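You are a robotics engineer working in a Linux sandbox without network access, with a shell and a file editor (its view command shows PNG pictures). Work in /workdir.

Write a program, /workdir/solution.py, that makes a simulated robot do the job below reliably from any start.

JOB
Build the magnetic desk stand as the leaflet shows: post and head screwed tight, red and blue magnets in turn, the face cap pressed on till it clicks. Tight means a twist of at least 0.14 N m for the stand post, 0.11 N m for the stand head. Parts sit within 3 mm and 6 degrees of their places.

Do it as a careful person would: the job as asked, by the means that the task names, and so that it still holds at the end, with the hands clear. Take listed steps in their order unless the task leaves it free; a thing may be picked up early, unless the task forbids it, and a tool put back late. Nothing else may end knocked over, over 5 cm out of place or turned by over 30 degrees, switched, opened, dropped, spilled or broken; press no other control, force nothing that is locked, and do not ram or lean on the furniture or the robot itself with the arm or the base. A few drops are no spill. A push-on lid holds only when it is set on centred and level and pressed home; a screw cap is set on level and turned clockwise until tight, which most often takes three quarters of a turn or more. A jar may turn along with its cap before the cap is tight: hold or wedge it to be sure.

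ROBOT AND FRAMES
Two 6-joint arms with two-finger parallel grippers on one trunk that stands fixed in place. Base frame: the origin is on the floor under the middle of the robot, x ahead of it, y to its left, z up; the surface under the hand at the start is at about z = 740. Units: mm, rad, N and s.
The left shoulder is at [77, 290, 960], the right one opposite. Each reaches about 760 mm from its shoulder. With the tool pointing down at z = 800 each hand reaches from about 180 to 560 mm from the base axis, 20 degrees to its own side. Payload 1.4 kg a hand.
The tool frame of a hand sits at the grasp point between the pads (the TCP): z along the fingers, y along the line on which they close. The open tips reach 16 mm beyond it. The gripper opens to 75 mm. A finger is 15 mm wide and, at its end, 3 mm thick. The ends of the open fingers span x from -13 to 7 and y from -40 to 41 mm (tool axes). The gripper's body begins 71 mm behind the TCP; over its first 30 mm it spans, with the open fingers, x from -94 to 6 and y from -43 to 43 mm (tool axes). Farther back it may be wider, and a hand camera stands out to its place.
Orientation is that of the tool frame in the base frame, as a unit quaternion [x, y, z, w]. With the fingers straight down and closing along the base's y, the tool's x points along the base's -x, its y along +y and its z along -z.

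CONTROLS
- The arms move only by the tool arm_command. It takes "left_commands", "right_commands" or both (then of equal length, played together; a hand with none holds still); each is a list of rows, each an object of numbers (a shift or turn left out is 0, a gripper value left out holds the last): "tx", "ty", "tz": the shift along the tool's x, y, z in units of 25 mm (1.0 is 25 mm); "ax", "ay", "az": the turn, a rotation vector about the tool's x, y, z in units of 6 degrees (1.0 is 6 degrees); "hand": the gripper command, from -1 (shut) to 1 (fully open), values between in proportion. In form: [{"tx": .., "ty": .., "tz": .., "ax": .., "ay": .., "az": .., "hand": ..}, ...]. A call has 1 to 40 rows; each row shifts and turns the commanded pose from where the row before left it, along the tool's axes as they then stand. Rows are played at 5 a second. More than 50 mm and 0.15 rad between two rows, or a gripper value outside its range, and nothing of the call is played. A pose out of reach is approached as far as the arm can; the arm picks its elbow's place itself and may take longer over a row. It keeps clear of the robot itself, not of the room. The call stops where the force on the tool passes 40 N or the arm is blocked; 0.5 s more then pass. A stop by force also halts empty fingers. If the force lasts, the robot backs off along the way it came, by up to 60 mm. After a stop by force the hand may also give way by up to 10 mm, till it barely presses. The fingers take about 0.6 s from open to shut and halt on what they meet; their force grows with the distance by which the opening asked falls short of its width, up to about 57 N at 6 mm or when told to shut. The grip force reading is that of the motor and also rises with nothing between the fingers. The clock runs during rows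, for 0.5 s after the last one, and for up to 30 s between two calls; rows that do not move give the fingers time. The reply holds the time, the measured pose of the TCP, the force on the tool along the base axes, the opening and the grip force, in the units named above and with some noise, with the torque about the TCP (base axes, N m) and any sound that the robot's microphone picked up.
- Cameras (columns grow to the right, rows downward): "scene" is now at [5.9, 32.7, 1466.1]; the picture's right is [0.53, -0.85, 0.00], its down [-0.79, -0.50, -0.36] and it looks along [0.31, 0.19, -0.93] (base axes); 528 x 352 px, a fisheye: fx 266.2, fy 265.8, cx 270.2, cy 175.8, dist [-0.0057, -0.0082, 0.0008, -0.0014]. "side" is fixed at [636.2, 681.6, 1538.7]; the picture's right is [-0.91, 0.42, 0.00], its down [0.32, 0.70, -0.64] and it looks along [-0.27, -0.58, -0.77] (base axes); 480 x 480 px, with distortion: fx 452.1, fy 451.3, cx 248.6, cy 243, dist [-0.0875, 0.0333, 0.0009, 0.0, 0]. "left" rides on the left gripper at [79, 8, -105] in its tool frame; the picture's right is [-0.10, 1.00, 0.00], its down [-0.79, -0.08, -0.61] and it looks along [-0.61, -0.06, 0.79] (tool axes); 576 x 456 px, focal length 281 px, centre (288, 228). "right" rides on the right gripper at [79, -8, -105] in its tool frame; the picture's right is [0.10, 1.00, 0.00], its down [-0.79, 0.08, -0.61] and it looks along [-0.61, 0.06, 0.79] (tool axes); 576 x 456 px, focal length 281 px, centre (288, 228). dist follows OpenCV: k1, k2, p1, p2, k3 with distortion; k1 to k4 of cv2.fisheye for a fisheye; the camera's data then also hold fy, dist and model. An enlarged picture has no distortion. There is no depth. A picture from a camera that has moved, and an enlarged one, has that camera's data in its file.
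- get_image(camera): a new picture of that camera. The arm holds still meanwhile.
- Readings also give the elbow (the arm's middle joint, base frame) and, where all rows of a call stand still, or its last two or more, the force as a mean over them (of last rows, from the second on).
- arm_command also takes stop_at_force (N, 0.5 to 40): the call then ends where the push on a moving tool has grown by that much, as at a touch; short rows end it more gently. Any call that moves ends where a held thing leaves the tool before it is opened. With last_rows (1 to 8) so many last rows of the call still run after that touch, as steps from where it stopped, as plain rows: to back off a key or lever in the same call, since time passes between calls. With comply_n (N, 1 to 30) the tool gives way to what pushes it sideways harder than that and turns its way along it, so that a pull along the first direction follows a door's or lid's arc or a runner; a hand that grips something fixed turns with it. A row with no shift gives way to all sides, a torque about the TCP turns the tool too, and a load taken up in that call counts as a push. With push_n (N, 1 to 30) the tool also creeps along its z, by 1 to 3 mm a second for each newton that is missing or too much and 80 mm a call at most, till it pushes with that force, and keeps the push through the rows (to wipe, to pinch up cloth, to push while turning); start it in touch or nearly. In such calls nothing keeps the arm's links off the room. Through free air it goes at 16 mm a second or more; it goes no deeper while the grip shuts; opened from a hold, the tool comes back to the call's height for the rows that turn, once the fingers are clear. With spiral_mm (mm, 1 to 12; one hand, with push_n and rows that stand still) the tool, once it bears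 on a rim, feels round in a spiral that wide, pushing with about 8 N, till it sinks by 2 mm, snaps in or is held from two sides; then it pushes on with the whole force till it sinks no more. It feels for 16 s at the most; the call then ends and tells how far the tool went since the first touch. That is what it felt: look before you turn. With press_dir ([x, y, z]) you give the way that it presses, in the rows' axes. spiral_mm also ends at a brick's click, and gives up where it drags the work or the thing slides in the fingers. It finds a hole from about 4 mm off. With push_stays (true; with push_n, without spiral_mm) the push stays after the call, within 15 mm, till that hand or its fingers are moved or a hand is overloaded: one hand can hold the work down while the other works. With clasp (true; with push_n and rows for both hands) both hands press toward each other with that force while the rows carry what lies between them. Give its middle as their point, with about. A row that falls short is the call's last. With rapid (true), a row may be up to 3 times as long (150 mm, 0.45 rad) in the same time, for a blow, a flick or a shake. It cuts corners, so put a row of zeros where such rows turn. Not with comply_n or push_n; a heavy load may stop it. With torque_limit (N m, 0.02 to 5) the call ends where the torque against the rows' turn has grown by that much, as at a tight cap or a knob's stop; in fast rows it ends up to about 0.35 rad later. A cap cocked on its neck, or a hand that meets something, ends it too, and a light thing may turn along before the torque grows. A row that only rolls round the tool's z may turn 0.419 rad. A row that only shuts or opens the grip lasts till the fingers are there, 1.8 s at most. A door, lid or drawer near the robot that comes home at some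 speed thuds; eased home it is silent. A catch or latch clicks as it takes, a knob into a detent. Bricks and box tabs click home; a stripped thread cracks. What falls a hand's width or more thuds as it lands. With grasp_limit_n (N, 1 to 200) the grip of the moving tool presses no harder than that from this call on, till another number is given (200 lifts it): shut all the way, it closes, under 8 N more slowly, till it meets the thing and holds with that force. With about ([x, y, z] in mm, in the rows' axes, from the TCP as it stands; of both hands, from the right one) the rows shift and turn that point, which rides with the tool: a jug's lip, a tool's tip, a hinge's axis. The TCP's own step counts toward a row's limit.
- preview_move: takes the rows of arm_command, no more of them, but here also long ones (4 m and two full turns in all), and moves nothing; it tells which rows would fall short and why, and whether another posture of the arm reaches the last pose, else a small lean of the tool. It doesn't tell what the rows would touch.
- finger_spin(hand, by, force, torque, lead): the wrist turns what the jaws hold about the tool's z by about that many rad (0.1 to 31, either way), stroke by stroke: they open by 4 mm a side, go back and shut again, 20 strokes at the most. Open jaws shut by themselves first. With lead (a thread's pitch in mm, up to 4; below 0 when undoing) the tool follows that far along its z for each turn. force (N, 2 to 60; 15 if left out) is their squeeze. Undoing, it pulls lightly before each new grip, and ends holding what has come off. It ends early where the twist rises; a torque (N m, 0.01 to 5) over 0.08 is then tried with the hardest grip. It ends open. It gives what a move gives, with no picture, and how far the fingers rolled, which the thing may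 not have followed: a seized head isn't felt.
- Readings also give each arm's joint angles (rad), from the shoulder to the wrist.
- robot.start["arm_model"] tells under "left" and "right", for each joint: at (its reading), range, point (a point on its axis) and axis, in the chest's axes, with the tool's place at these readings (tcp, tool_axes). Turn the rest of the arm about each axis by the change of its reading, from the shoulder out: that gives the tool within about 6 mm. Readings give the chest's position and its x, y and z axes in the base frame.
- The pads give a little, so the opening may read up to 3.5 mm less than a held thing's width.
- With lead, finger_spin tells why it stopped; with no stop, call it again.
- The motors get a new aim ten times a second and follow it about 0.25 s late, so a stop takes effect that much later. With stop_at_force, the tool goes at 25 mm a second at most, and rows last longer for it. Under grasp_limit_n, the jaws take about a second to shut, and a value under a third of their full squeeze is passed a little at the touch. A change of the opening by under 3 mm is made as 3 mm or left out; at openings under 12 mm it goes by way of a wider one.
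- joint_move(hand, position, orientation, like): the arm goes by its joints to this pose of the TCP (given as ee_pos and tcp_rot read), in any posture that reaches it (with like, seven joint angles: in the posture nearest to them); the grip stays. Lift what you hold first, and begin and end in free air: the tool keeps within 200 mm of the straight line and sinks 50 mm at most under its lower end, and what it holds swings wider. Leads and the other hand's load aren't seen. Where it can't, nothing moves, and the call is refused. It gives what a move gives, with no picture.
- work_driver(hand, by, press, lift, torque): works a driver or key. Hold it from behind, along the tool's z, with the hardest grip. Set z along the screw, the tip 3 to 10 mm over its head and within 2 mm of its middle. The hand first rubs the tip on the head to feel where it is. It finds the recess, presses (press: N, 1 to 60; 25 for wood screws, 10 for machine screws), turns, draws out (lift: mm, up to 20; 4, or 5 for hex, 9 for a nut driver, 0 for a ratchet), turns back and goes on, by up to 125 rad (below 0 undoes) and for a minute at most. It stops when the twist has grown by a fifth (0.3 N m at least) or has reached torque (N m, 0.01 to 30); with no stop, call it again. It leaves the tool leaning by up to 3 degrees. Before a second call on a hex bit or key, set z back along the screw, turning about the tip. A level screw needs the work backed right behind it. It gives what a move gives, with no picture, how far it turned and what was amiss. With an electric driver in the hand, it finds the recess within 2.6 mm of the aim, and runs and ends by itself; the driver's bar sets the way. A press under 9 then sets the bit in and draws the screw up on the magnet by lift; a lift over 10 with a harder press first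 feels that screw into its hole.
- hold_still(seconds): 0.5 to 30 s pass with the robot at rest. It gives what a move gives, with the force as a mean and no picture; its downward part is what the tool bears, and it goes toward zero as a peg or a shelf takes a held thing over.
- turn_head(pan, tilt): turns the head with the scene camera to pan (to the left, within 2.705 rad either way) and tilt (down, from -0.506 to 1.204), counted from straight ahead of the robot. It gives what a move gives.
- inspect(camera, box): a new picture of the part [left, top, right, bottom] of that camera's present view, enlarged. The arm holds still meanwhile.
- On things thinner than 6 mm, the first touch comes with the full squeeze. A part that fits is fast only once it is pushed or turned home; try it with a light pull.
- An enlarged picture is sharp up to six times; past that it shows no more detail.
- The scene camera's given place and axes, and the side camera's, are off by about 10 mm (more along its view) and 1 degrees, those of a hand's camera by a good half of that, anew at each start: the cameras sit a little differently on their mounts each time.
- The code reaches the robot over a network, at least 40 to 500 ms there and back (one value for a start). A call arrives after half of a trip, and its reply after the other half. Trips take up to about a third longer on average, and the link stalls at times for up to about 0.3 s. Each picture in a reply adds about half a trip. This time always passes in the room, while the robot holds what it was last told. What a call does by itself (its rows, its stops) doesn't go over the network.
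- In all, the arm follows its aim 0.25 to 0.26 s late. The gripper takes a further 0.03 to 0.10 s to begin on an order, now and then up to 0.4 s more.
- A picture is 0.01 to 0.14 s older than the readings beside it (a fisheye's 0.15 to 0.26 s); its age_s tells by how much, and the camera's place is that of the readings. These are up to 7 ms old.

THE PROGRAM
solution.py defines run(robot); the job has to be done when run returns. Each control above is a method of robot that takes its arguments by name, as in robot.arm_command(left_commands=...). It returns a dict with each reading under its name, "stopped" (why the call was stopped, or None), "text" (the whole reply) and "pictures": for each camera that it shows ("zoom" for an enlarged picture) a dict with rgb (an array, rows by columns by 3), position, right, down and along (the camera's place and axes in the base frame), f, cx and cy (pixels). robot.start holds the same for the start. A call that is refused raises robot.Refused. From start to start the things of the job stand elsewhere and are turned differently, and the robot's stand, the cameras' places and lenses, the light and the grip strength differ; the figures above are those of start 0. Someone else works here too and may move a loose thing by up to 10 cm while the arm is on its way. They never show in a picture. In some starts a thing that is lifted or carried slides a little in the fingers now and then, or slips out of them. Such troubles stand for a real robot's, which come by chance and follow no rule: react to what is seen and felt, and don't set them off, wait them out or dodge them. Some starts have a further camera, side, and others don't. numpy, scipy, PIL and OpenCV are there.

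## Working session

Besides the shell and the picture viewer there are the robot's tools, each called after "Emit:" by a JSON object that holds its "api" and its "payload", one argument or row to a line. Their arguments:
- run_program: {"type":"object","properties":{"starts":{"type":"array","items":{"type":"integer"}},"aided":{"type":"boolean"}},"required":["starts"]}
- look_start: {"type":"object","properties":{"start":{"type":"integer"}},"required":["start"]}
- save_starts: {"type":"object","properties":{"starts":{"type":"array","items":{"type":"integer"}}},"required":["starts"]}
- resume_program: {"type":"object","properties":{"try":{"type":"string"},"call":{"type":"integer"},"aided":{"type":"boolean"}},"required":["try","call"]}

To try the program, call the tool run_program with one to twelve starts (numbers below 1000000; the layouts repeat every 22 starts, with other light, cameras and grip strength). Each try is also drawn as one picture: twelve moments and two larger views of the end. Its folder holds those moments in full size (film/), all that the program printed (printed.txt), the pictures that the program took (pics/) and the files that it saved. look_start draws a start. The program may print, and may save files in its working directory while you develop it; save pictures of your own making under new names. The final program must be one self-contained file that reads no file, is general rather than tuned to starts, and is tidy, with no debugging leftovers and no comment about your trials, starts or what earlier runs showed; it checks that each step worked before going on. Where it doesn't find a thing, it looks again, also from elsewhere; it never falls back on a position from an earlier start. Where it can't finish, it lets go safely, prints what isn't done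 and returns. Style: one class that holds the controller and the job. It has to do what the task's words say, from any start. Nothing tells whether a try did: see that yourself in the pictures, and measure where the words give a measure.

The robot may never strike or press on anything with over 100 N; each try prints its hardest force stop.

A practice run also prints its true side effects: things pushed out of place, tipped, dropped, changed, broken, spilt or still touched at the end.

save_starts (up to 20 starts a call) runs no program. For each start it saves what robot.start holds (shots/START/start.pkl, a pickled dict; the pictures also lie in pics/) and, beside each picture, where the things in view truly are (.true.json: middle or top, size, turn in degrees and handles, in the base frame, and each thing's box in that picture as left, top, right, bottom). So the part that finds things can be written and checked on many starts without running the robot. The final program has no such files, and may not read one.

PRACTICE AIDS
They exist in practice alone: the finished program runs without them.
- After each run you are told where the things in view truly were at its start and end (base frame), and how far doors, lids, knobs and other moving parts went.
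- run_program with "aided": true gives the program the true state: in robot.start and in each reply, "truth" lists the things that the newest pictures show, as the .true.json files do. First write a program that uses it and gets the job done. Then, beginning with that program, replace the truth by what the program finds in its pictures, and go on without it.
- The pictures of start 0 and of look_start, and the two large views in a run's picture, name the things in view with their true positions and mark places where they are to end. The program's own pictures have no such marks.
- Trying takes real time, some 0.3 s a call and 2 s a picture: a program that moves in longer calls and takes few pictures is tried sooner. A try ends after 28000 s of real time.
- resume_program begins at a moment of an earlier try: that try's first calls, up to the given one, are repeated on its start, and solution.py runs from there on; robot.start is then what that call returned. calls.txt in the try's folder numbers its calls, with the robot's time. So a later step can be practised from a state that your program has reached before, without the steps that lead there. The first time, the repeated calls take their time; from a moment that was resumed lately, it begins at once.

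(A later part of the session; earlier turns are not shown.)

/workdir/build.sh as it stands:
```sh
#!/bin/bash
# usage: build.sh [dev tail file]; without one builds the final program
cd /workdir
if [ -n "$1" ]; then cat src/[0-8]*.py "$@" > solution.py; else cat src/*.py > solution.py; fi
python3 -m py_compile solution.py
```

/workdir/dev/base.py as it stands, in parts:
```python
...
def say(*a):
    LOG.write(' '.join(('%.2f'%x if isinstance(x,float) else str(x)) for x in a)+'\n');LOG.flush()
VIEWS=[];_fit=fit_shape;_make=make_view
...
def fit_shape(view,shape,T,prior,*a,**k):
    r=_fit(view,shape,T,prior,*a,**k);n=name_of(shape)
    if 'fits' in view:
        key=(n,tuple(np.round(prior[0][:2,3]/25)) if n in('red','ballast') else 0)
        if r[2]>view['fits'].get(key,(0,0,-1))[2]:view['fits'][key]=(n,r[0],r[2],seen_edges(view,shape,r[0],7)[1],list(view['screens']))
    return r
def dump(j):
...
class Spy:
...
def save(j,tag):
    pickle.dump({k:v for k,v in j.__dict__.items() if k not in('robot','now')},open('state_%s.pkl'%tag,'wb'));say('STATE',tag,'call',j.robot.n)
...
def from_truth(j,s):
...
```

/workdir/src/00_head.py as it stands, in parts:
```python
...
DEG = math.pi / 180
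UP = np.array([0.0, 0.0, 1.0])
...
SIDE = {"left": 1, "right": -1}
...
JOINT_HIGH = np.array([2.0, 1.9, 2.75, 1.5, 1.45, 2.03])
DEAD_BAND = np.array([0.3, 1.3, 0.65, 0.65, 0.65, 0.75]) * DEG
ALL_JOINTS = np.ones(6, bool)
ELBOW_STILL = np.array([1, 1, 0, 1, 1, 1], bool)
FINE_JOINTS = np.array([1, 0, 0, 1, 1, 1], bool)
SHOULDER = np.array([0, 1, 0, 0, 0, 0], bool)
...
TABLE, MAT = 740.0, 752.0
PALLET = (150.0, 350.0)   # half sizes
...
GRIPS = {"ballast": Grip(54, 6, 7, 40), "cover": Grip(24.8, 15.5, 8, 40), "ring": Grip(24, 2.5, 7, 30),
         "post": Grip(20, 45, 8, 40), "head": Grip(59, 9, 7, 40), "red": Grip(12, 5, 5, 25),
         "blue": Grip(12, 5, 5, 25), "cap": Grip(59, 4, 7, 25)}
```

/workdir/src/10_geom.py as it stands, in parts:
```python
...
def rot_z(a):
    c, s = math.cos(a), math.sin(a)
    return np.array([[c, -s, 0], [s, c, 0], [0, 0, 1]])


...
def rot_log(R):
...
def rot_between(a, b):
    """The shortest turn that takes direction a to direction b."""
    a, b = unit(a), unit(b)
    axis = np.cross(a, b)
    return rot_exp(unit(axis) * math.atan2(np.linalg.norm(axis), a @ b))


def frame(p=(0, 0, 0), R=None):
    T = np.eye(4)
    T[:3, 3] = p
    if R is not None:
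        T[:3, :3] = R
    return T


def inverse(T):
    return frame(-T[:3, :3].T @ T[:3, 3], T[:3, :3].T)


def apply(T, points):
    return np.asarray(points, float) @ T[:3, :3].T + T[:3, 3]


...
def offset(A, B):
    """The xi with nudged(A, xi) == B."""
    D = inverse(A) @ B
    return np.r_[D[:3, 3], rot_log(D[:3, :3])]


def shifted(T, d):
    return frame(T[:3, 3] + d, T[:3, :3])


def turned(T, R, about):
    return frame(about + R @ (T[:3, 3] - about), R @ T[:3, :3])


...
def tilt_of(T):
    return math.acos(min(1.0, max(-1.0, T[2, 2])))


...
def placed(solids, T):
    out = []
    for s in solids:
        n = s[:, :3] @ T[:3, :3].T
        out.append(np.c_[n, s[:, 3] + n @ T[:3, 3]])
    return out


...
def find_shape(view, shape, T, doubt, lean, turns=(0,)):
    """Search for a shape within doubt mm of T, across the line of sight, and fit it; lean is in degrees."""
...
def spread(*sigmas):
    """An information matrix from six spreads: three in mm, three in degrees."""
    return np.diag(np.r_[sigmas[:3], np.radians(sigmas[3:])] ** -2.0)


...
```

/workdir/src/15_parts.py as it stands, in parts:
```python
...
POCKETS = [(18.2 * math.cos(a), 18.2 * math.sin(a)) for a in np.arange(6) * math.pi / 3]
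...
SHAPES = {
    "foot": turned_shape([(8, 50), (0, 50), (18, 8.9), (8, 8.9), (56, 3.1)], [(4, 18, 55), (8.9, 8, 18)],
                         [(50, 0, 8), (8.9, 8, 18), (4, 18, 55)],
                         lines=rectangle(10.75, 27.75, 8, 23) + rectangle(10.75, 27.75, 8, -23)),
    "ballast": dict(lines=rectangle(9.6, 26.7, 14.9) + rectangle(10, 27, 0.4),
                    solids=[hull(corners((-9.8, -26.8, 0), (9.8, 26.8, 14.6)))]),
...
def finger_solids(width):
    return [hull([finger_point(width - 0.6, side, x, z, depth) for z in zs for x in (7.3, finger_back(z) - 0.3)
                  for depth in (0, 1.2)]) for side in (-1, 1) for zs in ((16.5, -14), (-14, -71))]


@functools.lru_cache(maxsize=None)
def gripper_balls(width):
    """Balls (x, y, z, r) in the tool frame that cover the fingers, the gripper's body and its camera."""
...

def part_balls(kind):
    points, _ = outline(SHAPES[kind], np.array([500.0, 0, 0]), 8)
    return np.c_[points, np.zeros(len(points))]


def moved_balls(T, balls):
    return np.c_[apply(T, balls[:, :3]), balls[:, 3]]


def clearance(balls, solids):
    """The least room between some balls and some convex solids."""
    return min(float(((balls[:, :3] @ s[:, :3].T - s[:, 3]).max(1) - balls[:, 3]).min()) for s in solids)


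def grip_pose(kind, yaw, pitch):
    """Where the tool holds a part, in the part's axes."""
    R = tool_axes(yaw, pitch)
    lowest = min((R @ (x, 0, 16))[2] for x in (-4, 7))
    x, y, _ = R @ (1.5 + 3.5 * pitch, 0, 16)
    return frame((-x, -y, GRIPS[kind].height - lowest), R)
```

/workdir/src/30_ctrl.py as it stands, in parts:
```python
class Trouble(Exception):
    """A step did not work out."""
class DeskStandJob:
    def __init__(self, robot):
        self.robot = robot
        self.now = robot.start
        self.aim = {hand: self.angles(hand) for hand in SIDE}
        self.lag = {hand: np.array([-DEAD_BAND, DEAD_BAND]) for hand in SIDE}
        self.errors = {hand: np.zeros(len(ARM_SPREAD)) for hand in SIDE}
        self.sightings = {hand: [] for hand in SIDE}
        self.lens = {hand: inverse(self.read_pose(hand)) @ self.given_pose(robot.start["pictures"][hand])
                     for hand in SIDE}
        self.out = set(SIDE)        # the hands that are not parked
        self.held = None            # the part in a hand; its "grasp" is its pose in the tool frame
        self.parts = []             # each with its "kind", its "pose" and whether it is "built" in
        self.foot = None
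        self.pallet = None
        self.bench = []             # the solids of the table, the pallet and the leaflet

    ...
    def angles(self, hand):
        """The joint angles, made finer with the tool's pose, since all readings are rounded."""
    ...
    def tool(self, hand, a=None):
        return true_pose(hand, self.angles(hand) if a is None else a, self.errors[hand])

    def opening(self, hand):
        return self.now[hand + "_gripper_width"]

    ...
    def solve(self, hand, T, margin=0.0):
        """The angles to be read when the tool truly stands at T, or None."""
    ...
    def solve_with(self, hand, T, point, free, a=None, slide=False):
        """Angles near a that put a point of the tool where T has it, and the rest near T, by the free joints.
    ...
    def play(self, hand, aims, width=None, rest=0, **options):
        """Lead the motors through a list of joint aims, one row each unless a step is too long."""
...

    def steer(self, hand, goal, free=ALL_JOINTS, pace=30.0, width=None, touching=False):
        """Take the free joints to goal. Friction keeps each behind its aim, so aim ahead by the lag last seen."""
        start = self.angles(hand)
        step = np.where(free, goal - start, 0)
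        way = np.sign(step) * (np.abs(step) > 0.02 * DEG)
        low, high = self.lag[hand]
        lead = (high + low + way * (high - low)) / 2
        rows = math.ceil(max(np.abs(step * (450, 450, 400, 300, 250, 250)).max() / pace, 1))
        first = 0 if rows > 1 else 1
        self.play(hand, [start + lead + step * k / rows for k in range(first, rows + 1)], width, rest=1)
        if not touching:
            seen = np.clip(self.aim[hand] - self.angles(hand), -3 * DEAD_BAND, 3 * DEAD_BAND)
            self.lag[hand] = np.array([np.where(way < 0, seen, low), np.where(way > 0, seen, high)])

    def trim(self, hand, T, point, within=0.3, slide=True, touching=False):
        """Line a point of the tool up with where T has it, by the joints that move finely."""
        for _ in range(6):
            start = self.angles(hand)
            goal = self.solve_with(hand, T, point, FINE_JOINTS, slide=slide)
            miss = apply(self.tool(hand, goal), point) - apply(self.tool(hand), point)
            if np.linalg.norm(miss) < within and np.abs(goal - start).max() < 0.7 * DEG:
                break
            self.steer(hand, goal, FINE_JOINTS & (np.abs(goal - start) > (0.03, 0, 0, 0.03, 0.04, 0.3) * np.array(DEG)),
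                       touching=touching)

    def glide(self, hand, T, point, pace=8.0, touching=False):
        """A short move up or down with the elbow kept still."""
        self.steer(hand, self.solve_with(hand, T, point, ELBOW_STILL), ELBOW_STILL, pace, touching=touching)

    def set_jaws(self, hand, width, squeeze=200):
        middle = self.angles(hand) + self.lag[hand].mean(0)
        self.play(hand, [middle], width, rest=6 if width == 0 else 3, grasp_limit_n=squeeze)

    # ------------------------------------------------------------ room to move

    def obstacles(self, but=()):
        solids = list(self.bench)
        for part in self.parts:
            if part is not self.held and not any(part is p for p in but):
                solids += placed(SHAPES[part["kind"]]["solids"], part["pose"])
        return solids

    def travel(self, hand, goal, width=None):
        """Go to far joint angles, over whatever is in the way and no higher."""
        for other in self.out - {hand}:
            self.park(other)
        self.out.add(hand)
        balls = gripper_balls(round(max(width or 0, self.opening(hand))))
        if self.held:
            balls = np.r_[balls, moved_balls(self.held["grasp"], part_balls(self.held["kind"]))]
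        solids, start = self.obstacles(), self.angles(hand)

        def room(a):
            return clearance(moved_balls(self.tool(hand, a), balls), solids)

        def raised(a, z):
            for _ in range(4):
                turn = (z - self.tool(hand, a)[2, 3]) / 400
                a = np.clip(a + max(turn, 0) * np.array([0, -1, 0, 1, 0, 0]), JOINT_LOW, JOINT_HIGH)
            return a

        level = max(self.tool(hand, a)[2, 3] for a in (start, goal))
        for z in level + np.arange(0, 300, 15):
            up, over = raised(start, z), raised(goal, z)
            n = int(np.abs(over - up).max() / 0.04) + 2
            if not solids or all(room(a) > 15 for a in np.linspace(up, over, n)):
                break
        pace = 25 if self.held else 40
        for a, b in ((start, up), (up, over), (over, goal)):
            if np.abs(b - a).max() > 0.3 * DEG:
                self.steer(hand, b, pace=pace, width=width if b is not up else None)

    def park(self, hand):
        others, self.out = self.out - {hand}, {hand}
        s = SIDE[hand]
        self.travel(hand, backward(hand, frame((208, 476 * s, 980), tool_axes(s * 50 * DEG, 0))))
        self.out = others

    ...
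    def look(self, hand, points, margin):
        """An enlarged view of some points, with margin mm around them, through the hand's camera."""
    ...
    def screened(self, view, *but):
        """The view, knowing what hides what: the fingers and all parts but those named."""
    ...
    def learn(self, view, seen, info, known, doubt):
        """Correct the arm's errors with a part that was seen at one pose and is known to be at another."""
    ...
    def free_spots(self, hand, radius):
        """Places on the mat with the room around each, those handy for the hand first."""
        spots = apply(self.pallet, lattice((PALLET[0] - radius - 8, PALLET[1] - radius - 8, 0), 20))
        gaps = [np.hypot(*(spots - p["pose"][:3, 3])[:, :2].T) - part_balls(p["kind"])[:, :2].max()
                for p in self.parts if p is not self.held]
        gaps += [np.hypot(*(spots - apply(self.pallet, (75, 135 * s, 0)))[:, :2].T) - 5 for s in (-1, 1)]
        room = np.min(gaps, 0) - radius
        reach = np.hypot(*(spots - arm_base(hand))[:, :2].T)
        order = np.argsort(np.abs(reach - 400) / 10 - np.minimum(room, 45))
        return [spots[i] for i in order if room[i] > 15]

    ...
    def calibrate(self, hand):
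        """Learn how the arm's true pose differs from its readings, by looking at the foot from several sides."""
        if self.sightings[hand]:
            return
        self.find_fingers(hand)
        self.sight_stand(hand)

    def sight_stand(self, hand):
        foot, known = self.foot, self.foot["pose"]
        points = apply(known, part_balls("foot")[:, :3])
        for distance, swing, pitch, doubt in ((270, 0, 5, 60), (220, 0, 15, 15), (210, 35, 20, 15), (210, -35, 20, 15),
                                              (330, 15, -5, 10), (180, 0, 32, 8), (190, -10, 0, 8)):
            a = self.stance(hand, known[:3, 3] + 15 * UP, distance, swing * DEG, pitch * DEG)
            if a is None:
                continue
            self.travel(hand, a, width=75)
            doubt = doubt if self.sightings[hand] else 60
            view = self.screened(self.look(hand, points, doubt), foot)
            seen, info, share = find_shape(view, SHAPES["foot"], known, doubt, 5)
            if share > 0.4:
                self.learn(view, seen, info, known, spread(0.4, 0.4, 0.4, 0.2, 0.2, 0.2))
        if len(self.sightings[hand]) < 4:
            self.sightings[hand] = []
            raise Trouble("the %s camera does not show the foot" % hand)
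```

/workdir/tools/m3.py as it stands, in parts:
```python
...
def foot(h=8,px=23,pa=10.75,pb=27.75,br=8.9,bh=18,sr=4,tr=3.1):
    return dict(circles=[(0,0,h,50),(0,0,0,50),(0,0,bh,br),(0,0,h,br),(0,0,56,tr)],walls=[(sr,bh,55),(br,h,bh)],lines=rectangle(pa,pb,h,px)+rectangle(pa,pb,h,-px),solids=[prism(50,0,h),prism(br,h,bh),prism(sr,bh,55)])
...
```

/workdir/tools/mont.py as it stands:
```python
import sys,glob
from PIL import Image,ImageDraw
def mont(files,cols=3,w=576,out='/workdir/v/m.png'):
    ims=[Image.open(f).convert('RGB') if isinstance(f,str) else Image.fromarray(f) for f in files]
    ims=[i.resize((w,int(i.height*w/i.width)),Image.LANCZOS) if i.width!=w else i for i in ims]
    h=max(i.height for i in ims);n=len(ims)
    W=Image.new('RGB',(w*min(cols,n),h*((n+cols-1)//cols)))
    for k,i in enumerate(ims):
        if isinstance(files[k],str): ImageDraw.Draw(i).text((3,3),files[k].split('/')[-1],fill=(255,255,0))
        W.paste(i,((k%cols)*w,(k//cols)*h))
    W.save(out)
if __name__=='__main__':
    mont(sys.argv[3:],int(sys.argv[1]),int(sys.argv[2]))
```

View /workdir/v/m.png

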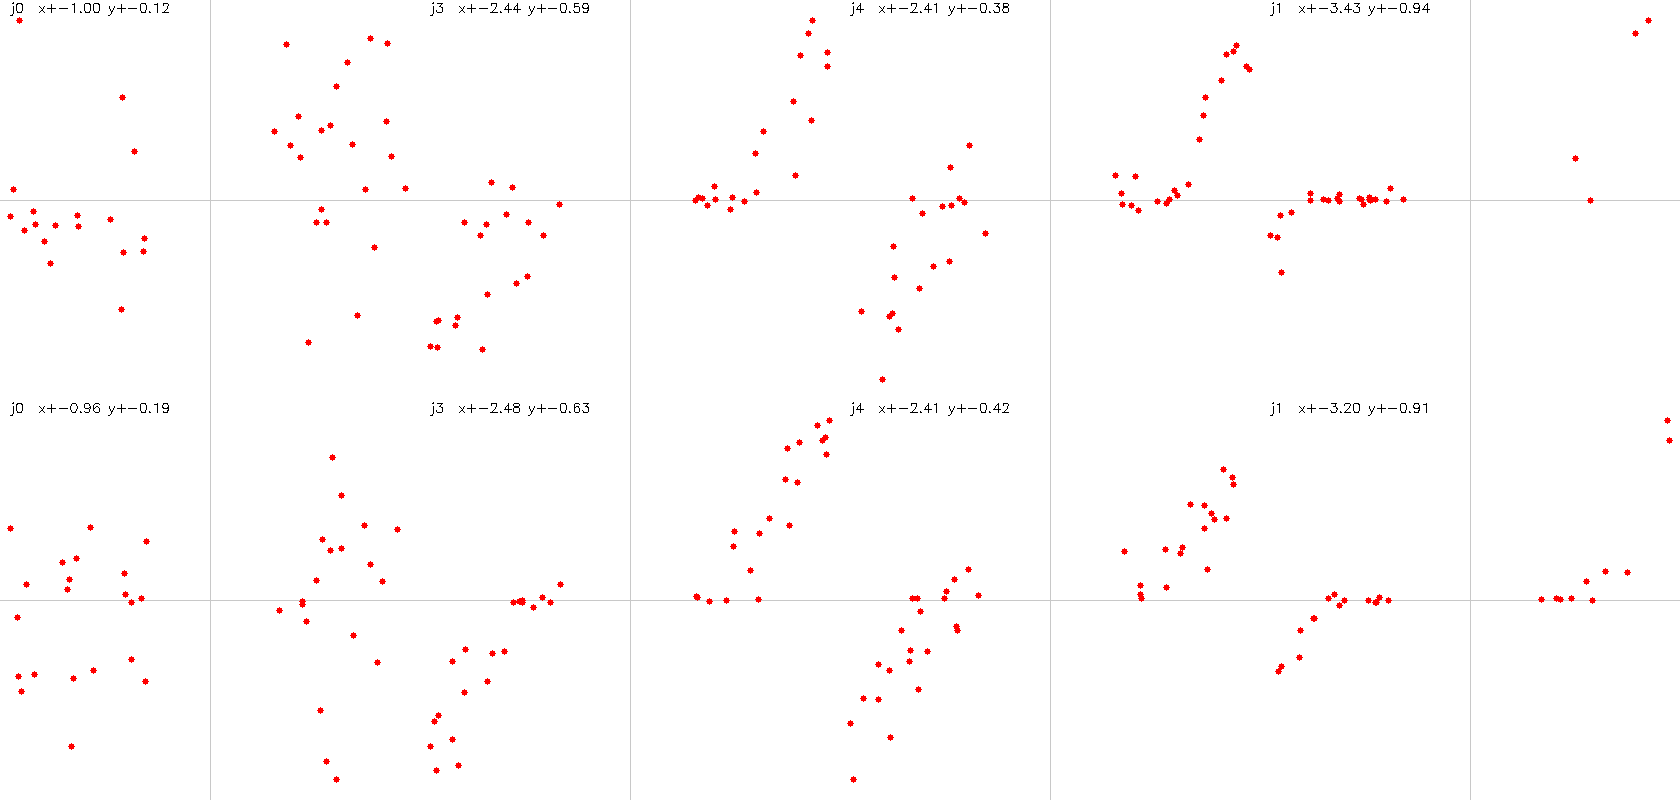

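```bash
cd /workdir
python3 - <<'E'
s=open('/workdir/src/00_head.py').read()
s=s.replace("DEAD_BAND = np.array([0.3, 1.3, 0.65, 0.65, 0.65, 0.75]) * DEG","""DEAD_BAND = np.array([0.2, 1.3, 0.9, 0.7, 0.5, 0.7]) * DEG          # how far friction keeps a joint behind its aim
KICK = np.array([1.0, 2.2, 2.0, 1.3, 1.1, 1.3]) * DEG               # the shortest pulse of the aim that moves it
KICK_GAIN = np.array([0.4, 0.8, 0.8, 0.42, 0.32, 0.35])""")
s=s.replace("FINE_JOINTS = np.array([1, 0, 0, 1, 1, 1], bool)","WRIST_JOINTS = np.array([0, 0, 0, 1, 1, 1], bool)")
s+='''
# The order of the leaflet: each part's kind, the part that guides it, its height over that part's bottom,
# and how far above its seat it meets its guide.
Step = collections.namedtuple("Step", "kind guide height entry")
STEPS = [Step("ballast", "foot", 4, 4)] * 2 + [
    Step("cover", "foot", 8, 37), Step("ring", "foot", 33, 21), Step("post", "foot", 43, 11),
    Step("head", "post", 86, 10)] + [Step("red", "head", 19, 4)] * 3 + [Step("blue", "head", 19, 4)] * 3 + [
    Step("cap", "head", 19, 4)]
'''
open('/workdir/src/00_head.py','w').write(s)
s=open('/workdir/src/15_parts.py').read()
s=s.replace("(56, 3.1)], [(4, 18, 55)","(54, 3.1)], [(4, 18, 53)").replace("(4, 18, 55)],","(4, 18, 53)],")
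s=s.replace("def part_balls","@functools.lru_cache(maxsize=None)\ndef part_balls")
s=s.replace('''def clearance(balls, solids):
    """The least room between some balls and some convex solids."""
    return min(float(((balls[:, :3] @ s[:, :3].T - s[:, 3]).max(1) - balls[:, 3]).min()) for s in solids)''','''def gaps(balls, solids):
    """The least room between some balls and each of some convex solids."""
    points = np.ascontiguousarray(balls[:, :3].T)
    return np.array([((s[:, :3] @ points - s[:, 3:]).max(0) - balls[:, 3]).min() for s in solids])


def clearance(balls, solids):
    return gaps(balls, solids).min(initial=1e3)


def part_points(kind, T):
    return apply(T, part_balls(kind)[:, :3])''')
open('/workdir/src/15_parts.py','w').write(s)
s=open('/workdir/src/30_ctrl.py').read()
s=s.replace("        self.errors = {","        self.kick = {hand: np.array([KICK, KICK]) for hand in SIDE}\n        self.errors = {")
old=s[s.index("    def steer("):s.index("    def glide(")]
new='''    def steer(self, hand, goal, free=ALL_JOINTS, pace=30.0, width=None, touching=False):
        """Take the free joints to goal. Friction keeps each behind its aim, so aim ahead by the lag seen so far."""
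        start = self.angles(hand)
        step = np.where(free & (np.abs(goal - start) > 0.2 * DEAD_BAND), goal - start, 0)
        way = np.sign(step)
        low, high = self.lag[hand]
        lead = np.where(way == 0, self.slack(hand) - start, np.where(way > 0, high, low))
        rows = math.ceil(max(np.abs(step * (450, 450, 400, 300, 250, 250)).max() / pace, 1))
        self.play(hand, [start + lead + step * k / rows for k in range(rows + 1)], width, rest=3)
        if not touching:
            seen = np.clip(self.aim[hand] - self.angles(hand), -2.5 * DEAD_BAND, 2.5 * DEAD_BAND)
            self.lag[hand] += 0.6 * (seen - self.lag[hand]) * np.array([step < -DEG, step > DEG])

    def slack(self, hand):
        """The aims at which the joints stay where they are and push nothing."""
        return np.r_[self.aim[hand][0], (self.angles(hand) + self.lag[hand].mean(0))[1:]]

    def trim(self, hand, T, point, within=0.3, rise=None):
        """Line a point of the tool up with T by short pulses, which move a sticking joint less than a steady pull.

        The height is set to within rise mm; without rise the point is put on the shoulder's arc through its goal."""
        free = WRIST_JOINTS | (SHOULDER & (rise is not None))
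        enough = np.array([1, (rise or 1) / 450, 1, within / 240, within / 170, 0.6 * DEG])
        for _ in range(12):
            start = self.angles(hand)
            step = self.solve_with(hand, T, point, free) - start
            if abs(step[1]) < enough[1]:
                step = self.solve_with(hand, shifted(T, self.height_over(hand, T, point) * UP * free[1]), point,
                                       WRIST_JOINTS, slide=True) - start
            way = np.sign(step) * (np.abs(step) > enough)
            if not way.any():
                return True
            want, rest, side = np.minimum(np.abs(step), DEG), self.slack(hand), ((way > 0).astype(int), np.arange(6))
            self.play(hand, [rest + way * (self.kick[hand][side] + want / KICK_GAIN), rest], rest=2)
            short = np.abs(way) * want - way * (self.angles(hand) - start)
            self.kick[hand][side] = np.clip(self.kick[hand][side] + 0.45 * short / KICK_GAIN, 0.4 * KICK, 2 * KICK)
        return False

    def height_over(self, hand, T, point):
        return (apply(self.tool(hand), point) - apply(T, point))[2]

'''
s=s.replace(old,new)
s=s.replace('''        middle = self.angles(hand) + self.lag[hand].mean(0)
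        self.play(hand, [middle],''','''        self.play(hand, [self.slack(hand)],''')
s=s.replace("if not solids or all(","if all(").replace('apply(known, part_balls("foot")[:, :3])','part_points("foot", known)')
s=s.replace("        gaps = [np.hypot","        apart = [np.hypot").replace("        gaps += [","        apart += [").replace("np.min(gaps, 0)","np.min(apart, 0)")
open('/workdir/src/30_ctrl.py','w').write(s)
E
cat > src/50_pick.py <<'E'

    # ------------------------------------------------------------ choosing a grip

    def awkwardness(self, hand, T, width, solids):
        """How tight the room is around the tool at T and above it, and how strained the arm."""
        a = self.solve(hand, T, 0.12)
        if a is None:
            return math.inf
        balls = moved_balls(T, gripper_balls(round(width)))
        room = gaps(np.vstack([balls + (0, 0, lift, 0) for lift in (0, 25, 60, 110)]), solids)
        if room.min() < -0.5:
            return math.inf
        strain = np.maximum(np.r_[0.85 - a[2], a[2] - 2.45, np.abs(a[3:]) - (1.25, 0.9, 1.5)], 0)
        return float(np.sum(np.maximum(7 - room, 0) ** 2) / 4 + 100 * strain @ strain + 2 * (a[4] ** 2 + a[5] ** 2))

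    def best_turn(self, hand, kind, pose, pitch, width, solids):
        """The least awkward of the grips around a part at pose: its cost and its yaw."""
        yaws = np.arange(0, 360, 180 if kind == "ballast" else 10) * DEG
        return min((self.awkwardness(hand, pose @ grip_pose(kind, yaw, pitch), width, solids), yaw) for yaw in yaws)

    def plan(self, part, seat, hands):
        """The best way to take a part and set it at seat: (cost, hand, pitch, yaw at the part, yaw at the seat)."""
        kind, grip = part["kind"], GRIPS[part["kind"]]
        here, there = self.obstacles(), self.obstacles([part])
        ways = []
        for hand, degrees in itertools.product(hands, range(-30, 56, 5)):
            pitch = degrees * DEG
            cost, yaw = self.best_turn(hand, kind, part["pose"], pitch, grip.width + 2 * grip.play, here)
            if cost < math.inf:
                more, final = self.best_turn(hand, kind, seat, pitch, grip.width + 4, there)
                ways.append((cost + more + ((degrees - 10) / 9) ** 2 + (hand not in self.out), hand, pitch, yaw, final))
        return min(ways, default=(math.inf,))

    # ------------------------------------------------------------ picking up

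    def level_under(self, point):
        on_pallet = np.all(np.abs(apply(inverse(self.pallet), point)[:2]) < PALLET)
        return MAT if on_pallet else TABLE

    def see_part(self, hand, part, doubt):
        """Measure a loose part's pose through the hand's camera; tells whether it is there."""
        kind, shape = part["kind"], SHAPES[part["kind"]]
        view = self.screened(self.look(hand, part_points(kind, part["pose"]), doubt + 4), part)
        seen, info, share = find_shape(view, shape, part["pose"], doubt, 5)
        if share < 0.35:
            return False
        level = self.level_under(seen[:3, 3])
        flat = frame((*seen[:2, 3], level), rot_between(seen[:3, 2], UP) @ seen[:3, :3])
        if tilt_of(seen) < 6 * DEG and abs(seen[2, 3] - level) < 7:
            seen = self.learn(view, seen, info, flat, spread(50, 50, 0.5, 0.4, 0.4, 90))
            view["pose"] = self.tool(hand) @ self.lens[hand]
            view["fingers"] = placed(finger_solids(self.opening(hand)), self.tool(hand))
            seen, _, share = fit_shape(self.screened(view, part), shape, seen, (flat, spread(9, 9, 0.5, 0.4, 0.4, 9)), (4, 3, 2))
        part["pose"] = seen
        return True

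    def pick(self, hand, part, yaw, pitch):
        kind, grip = part["kind"], GRIPS[part["kind"]]
        width = grip.width + 2 * grip.play
        tips = np.array([1.5, 0, 14])
        first = part["pose"]

        def goal(lift=0.0):
            pose = frame(part["pose"][:3, 3], rot_between(first[:3, 2], part["pose"][:3, 2]) @ first[:3, :3])
            return shifted((part["pose"] if kind == "ballast" else pose) @ grip_pose(kind, yaw, pitch), lift * UP)

        over = part_balls(kind)[:, 2].max() - grip.height + 18
        self.travel(hand, self.solve_with(hand, goal(over), tips, ELBOW_STILL, self.solve(hand, goal())), max(width, 40))
        if not self.see_part(hand, part, 12):
            raise Trouble("the %s is not where it was" % kind)
        self.steer(hand, self.solve_with(hand, goal(over - 10), tips, ELBOW_STILL, self.solve(hand, goal())), pace=10, width=width)
        self.trim(hand, goal(over - 10), tips, 1.0, 3.0)
        self.glide(hand, goal(1.5), tips)
        self.trim(hand, goal(), tips, 0.6, 0.9)
        if not self.see_part(hand, part, 3):
            raise Trouble("the %s is not between the fingers" % kind)
        self.trim(hand, goal(), tips, 0.6, 0.9)
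        self.set_jaws(hand, 0, grip.squeeze)
        if not -4.5 < self.opening(hand) - grip.width < 1.5:
            raise Trouble("the fingers did not close on the %s" % kind)
        grasp = inverse(self.tool(hand)) @ part["pose"]
        middle = apply(grasp, (0, 0, grip.height + 4))
        across = grasp[:3, 1] * np.sign(grasp[1, 1]) if kind == "ballast" else np.cross(grasp[:3, 2], np.cross((0, 1, 0), grasp[:3, 2]))
        part["grasp"] = shifted(turned(grasp, rot_between(across, (0, 1, 0)), middle), (0, -middle[1], 0))
        self.held = part
        self.glide(hand, shifted(self.tool(hand), 25 * UP), tips)

    # ------------------------------------------------------------ putting in

    def watch(self, hand, guide, seat, doubt):
        """Look at the held part and at the part it goes onto. Returns the seat, given on that part, as it is seen."""
        part = self.held
        shape, held = SHAPES[part["kind"]], self.tool(hand) @ part["grasp"]
        points = np.r_[part_points(part["kind"], held), part_points(guide["kind"], guide["pose"])]
        near = np.abs(points[:, 2] - held[2, 3]) < 62
        view = self.look(hand, points[near], 4)
        if doubt:
            seen, _, share = find_shape(self.screened(view, part), shape, held, doubt, 4)
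        else:
            seen = held
        turn = np.kron(np.eye(2), part["grasp"][:3, :3])
        firm = turn.T @ spread(1.0, 0.3, 0.7, 0.7, 3, 0.7) @ turn
        seen, _, share = fit_shape(self.screened(view, part), shape, seen, (held, firm), (6, 4, 2.5, 2))
        if share < 0.3:
            raise Trouble("the %s is not seen in the hand" % part["kind"])
        part["grasp"] = inverse(self.tool(hand)) @ seen
        prior = guide["pose"], spread(1.2, 1.2, 0.8, 0.4, 0.4, 1)
        pose, _, share = fit_shape(self.screened(view, guide), SHAPES[guide["kind"]], guide["pose"], prior)
        return (pose if share > 0.3 else guide["pose"]) @ seat

    def insert(self, hand, step, guide, seat):
        """Lower the held part into or onto its guide, till it is in by more than a chamfer."""
        part = self.held
        at = guide["pose"] @ seat

        def goal(height):
            return at @ frame((0, 0, height)) @ inverse(part["grasp"])

        def tip():
            return part["grasp"][:3, 3]

        hover = max(step.entry + 16, 27 if step.guide == "head" else 0, 0)
        self.travel(hand, self.solve_with(hand, goal(hover), tip(), ELBOW_STILL, self.solve(hand, goal(step.entry))))
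        at = self.watch(hand, guide, seat, 6)
        for attempt in range(6):
            self.glide(hand, goal(step.entry + 5), tip())
            self.trim(hand, goal(step.entry), tip(), 0.6)
            at = self.watch(hand, guide, seat, 0)
            self.trim(hand, goal(step.entry - 0.5), tip(), 0.25)
            self.steer(hand, self.solve_with(hand, goal(step.entry - 9), tip(), WRIST_JOINTS | SHOULDER), SHOULDER, 3, touching=True)
            at = self.watch(hand, guide, seat, 0)
            if self.height_over(hand, goal(step.entry), tip()) < -2.3:
                return at
            self.glide(hand, goal(step.entry + 12), tip())
        raise Trouble("the %s does not go in" % part["kind"])

    def let_go(self, hand, play):
        part = self.held
        part["pose"] = self.tool(hand) @ part["grasp"]
        self.set_jaws(hand, GRIPS[part["kind"]].width + 2 * play)
        self.held = None

    def seat_for(self, step):
        guide = next(p for p in self.parts if p["kind"] == step.guide)
        count = sum(p["built"] for p in self.parts if p["kind"] == step.kind)
        x, y = 0, 0
        if step.kind == "ballast":
            x = (23, -23)[count]
        elif step.kind in ("red", "blue"):
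            x, y = POCKETS[2 * count + (step.kind == "blue")]
        return guide, frame((x, y, step.height))

    def fetch(self, step):
        guide, seat = self.seat_for(step)
        loose = [p for p in self.parts if p["kind"] == step.kind and not p["built"]]
        way, part = min(((self.plan(p, guide["pose"] @ seat, SIDE), p) for p in loose), key=lambda w: w[0][0])
        _, hand, pitch, yaw, final = way
        self.calibrate(hand)
        self.pick(hand, part, yaw, pitch)
        return hand, part, guide, seat @ frame(R=rot_z(final - yaw))

    def place(self, step):
        hand, part, guide, seat = self.fetch(step)
        at = self.insert(hand, step, guide, seat)
        self.glide(hand, at @ frame((0, 0, -6)) @ inverse(part["grasp"]), part["grasp"][:3, 3], 4, touching=True)
        at = self.watch(hand, guide, seat, 0)
        self.let_go(hand, 4)
        self.glide(hand, shifted(self.tool(hand), 25 * UP), np.zeros(3))
        view = self.screened(self.look(hand, part_points(step.kind, at), 8), part)
        seen, _, share = find_shape(view, SHAPES[step.kind], at, 4, 4)
        part["pose"], part["built"] = seen, True
E
cat >> dev/base.py <<'E'
def trace(cls,name,after):
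    f=getattr(cls,name)
    def g(self,*a,**k):
        n=self.robot.n;r=f(self,*a,**k)
        try:after(self,r,self.robot.n-n,*a,**k)
        except Exception as e:say('trace',name,repr(e))
        return r
    setattr(cls,name,g)
def off(A,B):
    e=offset(A,B);return np.r_[e[:3],e[3:]/DEG]
def woff(A,B):
    return np.r_[B[:3,3]-A[:3,3],rot_log(B[:3,:3]@A[:3,:3].T)/DEG]
def fits():
    v=VIEWS[-1];return 'v%d '%v['n']+' '.join('%s %.2f'%(f[0],f[2]) for f in v['fits'].values())
J=DeskStandJob
trace(J,'trim',lambda j,r,n,h,T,pt,*a,**k:say('   trim',n,r,apply(j.tool(h),pt)-apply(T,pt)) if VERB>1 or not r else 0)
trace(J,'see_part',lambda j,r,n,h,p,d:say(' see',fits(),r,p['pose'][:3,3],'tilt',tilt_of(p['pose'])/DEG) if VERB or not r else 0)
trace(J,'watch',lambda j,r,n,h,g,s,d:say(' watch',fits(),'guide',woff(g['pose']@s,r)[:3],'held',woff(r,j.tool(h)@j.held['grasp']),'grasp',j.held['grasp'][:3,3]) if VERB else 0)
trace(J,'pick',lambda j,r,n,h,p,yaw,pitch:say('PICK',p['kind'],h,'pitch',pitch/DEG,'calls',n,'open',j.opening(h),'grasp',p['grasp'][:3,3],'#',j.robot.n))
trace(J,'calibrate',lambda j,r,n,h:n and say('CAL',h,len(j.sightings[h]),'res',np.abs([off(k,j.tool(h,a)@rel) for a,rel,k,W in j.sightings[h]]).max(0),'off',j.errors[h][5:11]/DEG,'lens',j.lens[h][:3,3]))
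VERB=2
E
cat > dev/t4.py <<'E'
def run(robot):
    robot=Spy(robot);j=DeskStandJob(robot)
    try:
        for h in SIDE:j.park(h)
        from_truth(j,0)
        j.calibrate('left');save(j,'cal')
        for i,step in enumerate(STEPS[:4]):
            t=time.time();j.place(step)
            say('DONE',step.kind,fits(),[woff(j.foot['pose'],p['pose'])[:5] for p in j.parts if p['built'] and p['kind']==step.kind],time.time()-t);save(j,str(i))
    finally:dump(j)
E
./build.sh dev/base.py dev/t4.py
```

```text
(no output)
```

Emit:
{"api": "run_program", "payload": {
  "starts": [0]
}}

```text
start 0: the program ran to its end; ended at 454 s after 251 calls; force stops 0; side effects: none; picture: runs/016_start0/film.png
truly, at the start (base frame, mm): ballast weight middle [345.0, 185.0, 759.0], turned -87.0 degrees; ballast weight middle [410.0, 185.0, 759.0], turned -94.0 degrees; foot cover middle [530.0, 374.0, 764.0], turned -153.0 degrees; trim ring middle [365.0, 315.0, 757.0], turned -90.0 degrees; red magnet middle [608.0, 64.0, 746.0], turned 130.0 degrees; blue magnet middle [437.0, -108.0, 758.0], turned 151.0 degrees; red magnet middle [411.0, -69.0, 758.0], turned 22.0 degrees; blue magnet middle [298.0, -106.0, 758.0], turned -91.0 degrees; red magnet middle [400.0, -216.0, 758.0], turned -90.0 degrees; blue magnet middle [340.0, -216.0, 758.0], turned -90.0 degrees; stand post middle [515.0, 185.0, 800.0], turned -90.0 degrees; stand head middle [543.0, -94.0, 763.0], turned 141.0 degrees; face cap middle [572.0, -243.0, 760.0], turned -43.0 degrees; desk stand pallet middle [440.0, 50.0, 751.0], turned -90.0 degrees; stand foot middle [480.0, 50.0, 780.0], turned -90.0 degrees
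truly, at the end (base frame, mm): ballast weight middle [456.0, 51.0, 763.0], turned -90.0 degrees; ballast weight middle [502.0, 53.0, 766.0], turned -89.0 degrees; foot cover middle [480.0, 50.0, 777.0], turned -172.0 degrees; trim ring middle [479.0, 50.0, 795.0], turned -164.0 degrees; red magnet middle [608.0, 64.0, 746.0], turned 130.0 degrees; blue magnet middle [437.0, -108.0, 758.0], turned 151.0 degrees; red magnet middle [411.0, -69.0, 758.0], turned 22.0 degrees; blue magnet middle [298.0, -106.0, 758.0], turned -90.0 degrees; red magnet middle [400.0, -216.0, 758.0], turned -90.0 degrees; blue magnet middle [340.0, -216.0, 758.0], turned -90.0 degrees; stand post middle [515.0, 185.0, 800.0], turned -90.0 degrees; stand head middle [543.0, -94.0, 763.0], turned 141.0 degrees; face cap middle [572.0, -243.0, 760.0], turned -43.0 degrees; stand foot middle [479.0, 50.0, 780.0], turned -90.0 degrees; desk stand pallet middle [440.0, 50.0, 751.0], turned -90.0 degrees; desk stand leaflet middle [746.0, 27.0, 873.0], turned -85.0 degrees
```

```bash
cd /workdir && cat runs/016_start0/log.txt | cut -c1-170
```

```text
CAL left 7 res [0.4  0.88 0.62 0.31 0.16 0.15] off [-0.03  0.03  1.44  1.99 -3.82 -1.75] lens [ 73.26  11.36 -96.7 ]
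STATE cal call 29
 see v8 ballast 0.68 ballast 0.69 True [412.12 185.44 751.9 ] tilt 0.07
   trim 0 True [ 0.32 -0.31  1.07]
   trim 8 True [0.73 0.15 0.54]
 see v9 ballast 0.79 ballast 0.75 True [413.41 184.95 751.68] tilt 0.39
   trim 5 True [ 0.51 -0.02  0.39]
PICK ballast left pitch 10.00 calls 21 open 53.40 grasp [ 3.78 -0.   22.94] # 50
 watch v10 ballast 0.78 foot 0.37 guide [ 1.04 -2.07  0.09] held [-8.58  6.48 44.84  0.31  3.11  0.25] grasp [ 4.07 -0.   23.02]
   trim 2 True [-0.81  0.17 -1.45]
 watch v11 ballast 0.73 foot 0.22 guide [0. 0. 0.] held [ 0.61 -1.89  2.99  0.73  4.84 -0.21] grasp [ 3.65 -0.   22.76]
   trim 4 True [-0.18  0.05 -0.72]
 watch v12 ballast 0.78 foot 0.23 guide [0. 0. 0.] held [-0.55 -0.19  1.41  1.46  5.    0.4 ] grasp [ 3.62 -0.   22.75]
 watch v13 ballast 0.80 foot 0.22 guide [0. 0. 0.] held [-0.21 -0.05  0.94  2.38  4.21  0.38] grasp [ 3.61  0.   22.74]
DONE ballast v14 ballast 0.31 [array([21.36, -2.02,  0.55,  1.1 , -3.29])] 80.10
STATE 0 call 69
 see v15 ballast 0.66 ballast 0.68 True [347.15 187.33 751.62] tilt 0.05
   trim 2 True [-0.41 -0.71  0.24]
   trim 6 True [0.27 0.12 0.21]
 see v16 ballast 0.73 ballast 0.72 True [347.73 188.41 752.92] tilt 0.31
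   trim 1 True [-0.68  0.12  0.07]
PICK ballast left pitch 10.00 calls 18 open 53.40 grasp [ 2.83 -0.   22.99] # 87
 watch v17 ballast 0.86 foot 0.22 guide [0. 0. 0.] held [-0.32  0.21 17.03 -0.18 -3.84  0.34] grasp [ 2.48 -0.36 23.48]
   trim 2 True [ 1.49 -1.59  5.23]
 watch v18 ballast 0.68 foot 0.71 guide [ 0.83 -0.31  0.81] held [ 1.13 -1.37  8.13 -1.99 -3.73  0.08] grasp [ 2.07 -0.44 23.85]
   trim 8 True [ 1.67 -1.58  4.71]
 watch v19 ballast 0.86 foot 0.65 guide [ 0.03 -0.14  0.12] held [ 0.17  0.27 -1.33 -1.54 -3.27  0.18] grasp [ 2.1  -0.34 23.83]
 watch v20 ballast 0.90 foot 0.62 guide [ 0.23 -0.5   0.02] held [ 0.26  0.25 -1.42 -1.5  -3.34  0.21] grasp [ 2.02 -0.35 23.93]
DONE ballast v21 ballast 0.86 [array([-22.95,   0.19,   4.2 ,   0.  ,  -3.83]), array([21.36, -2.02,  0.55,  1.1 , -3.29])] 76.08
STATE 1 call 110
 see v22 cover 0.49 True [538.37 369.1  752.02] tilt 0.03
   trim 0 True [-0.69  0.32  2.13]
   trim 12 False [ 0.66 -0.44  1.45]
 see v23 cover 0.46 True [537.66 367.53 752.04] tilt 0.00
   trim 10 True [-0.17 -0.27  0.73]
PICK cover left pitch 10.00 calls 31 open 23.80 grasp [ 5.18  0.   33.06] # 141
 watch v24 cover 0.55 foot 0.83 guide [ 1.08 -1.21  0.04] held [-5.29  0.3  52.96 -0.82 -1.68 -0.42] grasp [ 5.26 -0.05 31.51]
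   trim 2 True [ 1.36 -0.25  2.88]
 watch v25 cover 0.56 foot 0.23 guide [0. 0. 0.] held [ 2.25 -1.39 40.22 -0.39 -2.41 -0.27] grasp [ 5.38 -0.02 31.18]
   trim 2 True [ 1.29 -0.79  4.6 ]
 watch v26 cover 0.58 foot 0.82 guide [ 0.57 -1.32 -0.06] held [-1.31  1.21 35.24  0.01 -1.35 -0.45] grasp [ 5.43 -0.02 30.97]
   trim 2 True [ 0.46 -0.55  4.2 ]
 watch v27 cover 0.57 foot 0.21 guide [0. 0. 0.] held [ 0.99 -1.87 41.13 -0.38 -2.05 -0.29] grasp [ 5.45 -0.02 30.99]
   trim 4 True [ 1.32 -1.    4.74]
 watch v28 cover 0.56 foot 0.83 guide [ 0.59 -1.68 -0.13] held [-1.1   1.13 35.17 -0.09 -1.37 -0.38] grasp [ 5.43 -0.02 31.  ]
   trim 2 True [ 1.42 -1.19  5.13]
 watch v29 cover 0.59 foot 0.86 guide [ 0.96 -1.54  0.18] held [ 0.93 -1.33 41.9  -0.82 -2.05 -0.24] grasp [ 5.5  -0.03 30.9 ]
   trim 1 True [ 1.49 -1.2   5.35]
 watch v30 cover 0.57 foot 0.82 guide [-0.02 -2.35 -0.1 ] held [-0.13  0.3  31.58 -0.24 -1.33 -0.39] grasp [ 5.46 -0.03 30.94]
 watch v31 cover 0.58 foot 0.21 guide [0. 0. 0.] held [ 0.64 -4.14 22.72 -0.18 -1.09 -0.23] grasp [ 5.54 -0.01 30.75]
DONE cover v32 cover 0.45 [array([ 1.76, -2.75, 11.39,  4.02,  1.16])] 194.48
STATE 2 call 177
 see v33 ring 0.75 True [368.3  314.47 752.19] tilt 0.15
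   trim 1 True [ 0.66  0.16 -1.59]
   trim 3 True [0.32 0.52 0.31]
 see v34 ring 0.78 True [368.57 313.66 752.27] tilt 0.17
   trim 4 True [0.63 0.17 0.02]
PICK ring left pitch 10.00 calls 16 open 23.10 grasp [ 3.24  0.   19.23] # 193
 watch v35 ring 0.90 foot 0.21 guide [0. 0. 0.] held [ 3.55 -2.61 44.42 -1.39 -1.93  0.1 ] grasp [ 3.5   0.01 18.24]
   trim 2 True [ 2.67 -2.86 11.87]
 watch v36 ring 0.89 foot 0.32 guide [-0.55 -0.47  0.05] held [ 3.2  -2.27 32.89 -0.94 -1.02  0.09] grasp [ 3.61  0.03 18.15]
   trim 0 True [ 3.23 -2.26 12.39]
 watch v37 ring 0.85 foot 0.27 guide [0. 0. 0.] held [-0.78 -0.77 19.92 -0.61  0.06  0.08] grasp [ 3.59  0.05 18.03]
   trim 3 True [-0.49 -0.25  0.68]
 watch v38 ring 0.84 foot 0.29 guide [0. 0. 0.] held [-0.49 -0.21 21.73 -0.58 -0.29  0.09] grasp [ 3.62  0.06 17.97]
   trim 5 True [ 0.35 -0.42  1.25]
 watch v39 ring 0.84 foot 0.23 guide [0. 0. 0.] held [-0.38 -0.36 20.05 -0.54 -0.25  0.15] grasp [ 3.65  0.06 17.92]
   trim 1 True [ 1.58 -0.86  6.14]
 watch v40 ring 0.88 foot 0.29 guide [0. 0. 0.] held [ 1.59 -0.83 27.13 -0.82 -0.94  0.17] grasp [ 3.67  0.07 17.92]
   trim 12 False [ 0.51 -0.71  5.65]
 watch v41 ring 0.85 foot 0.21 guide [0. 0. 0.] held [-1.69  0.11 19.94 -1.58 -0.29  0.15] grasp [ 3.52  0.08 17.78]
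   trim 2 True [ 2.09 -1.89  6.78]
 watch v42 ring 0.87 foot 0.31 guide [-0.76 -0.68  0.01] held [ 2.84 -1.17 27.78 -2.09 -1.52 -0.05] grasp [ 3.55  0.08 17.76]
   trim 6 True [ 1.5  -1.37  5.52]
 watch v43 ring 0.85 foot 0.25 guide [0. 0. 0.] held [-1.61 -1.21 13.59 -1.7  -0.51 -0.08] grasp [ 3.52  0.07 17.76]
 watch v44 ring 0.83 foot 0.35 guide [-0.08 -0.74  0.  ] held [-0.12 -0.99  8.9  -1.18 -0.71  0.12] grasp [ 3.57  0.08 17.66]
DONE ring v45 ring 0.40 [array([-0.56, -3.46, 36.51,  0.23,  0.32])] 143.61
STATE 3 call 251
```

```bash
cd /workdir && python3 tools/mont.py 4 440 runs/016_start0/v/0{09,10,11,12,14,18,22,24,25,31,32,36}.png
```

```text
(no output)
```

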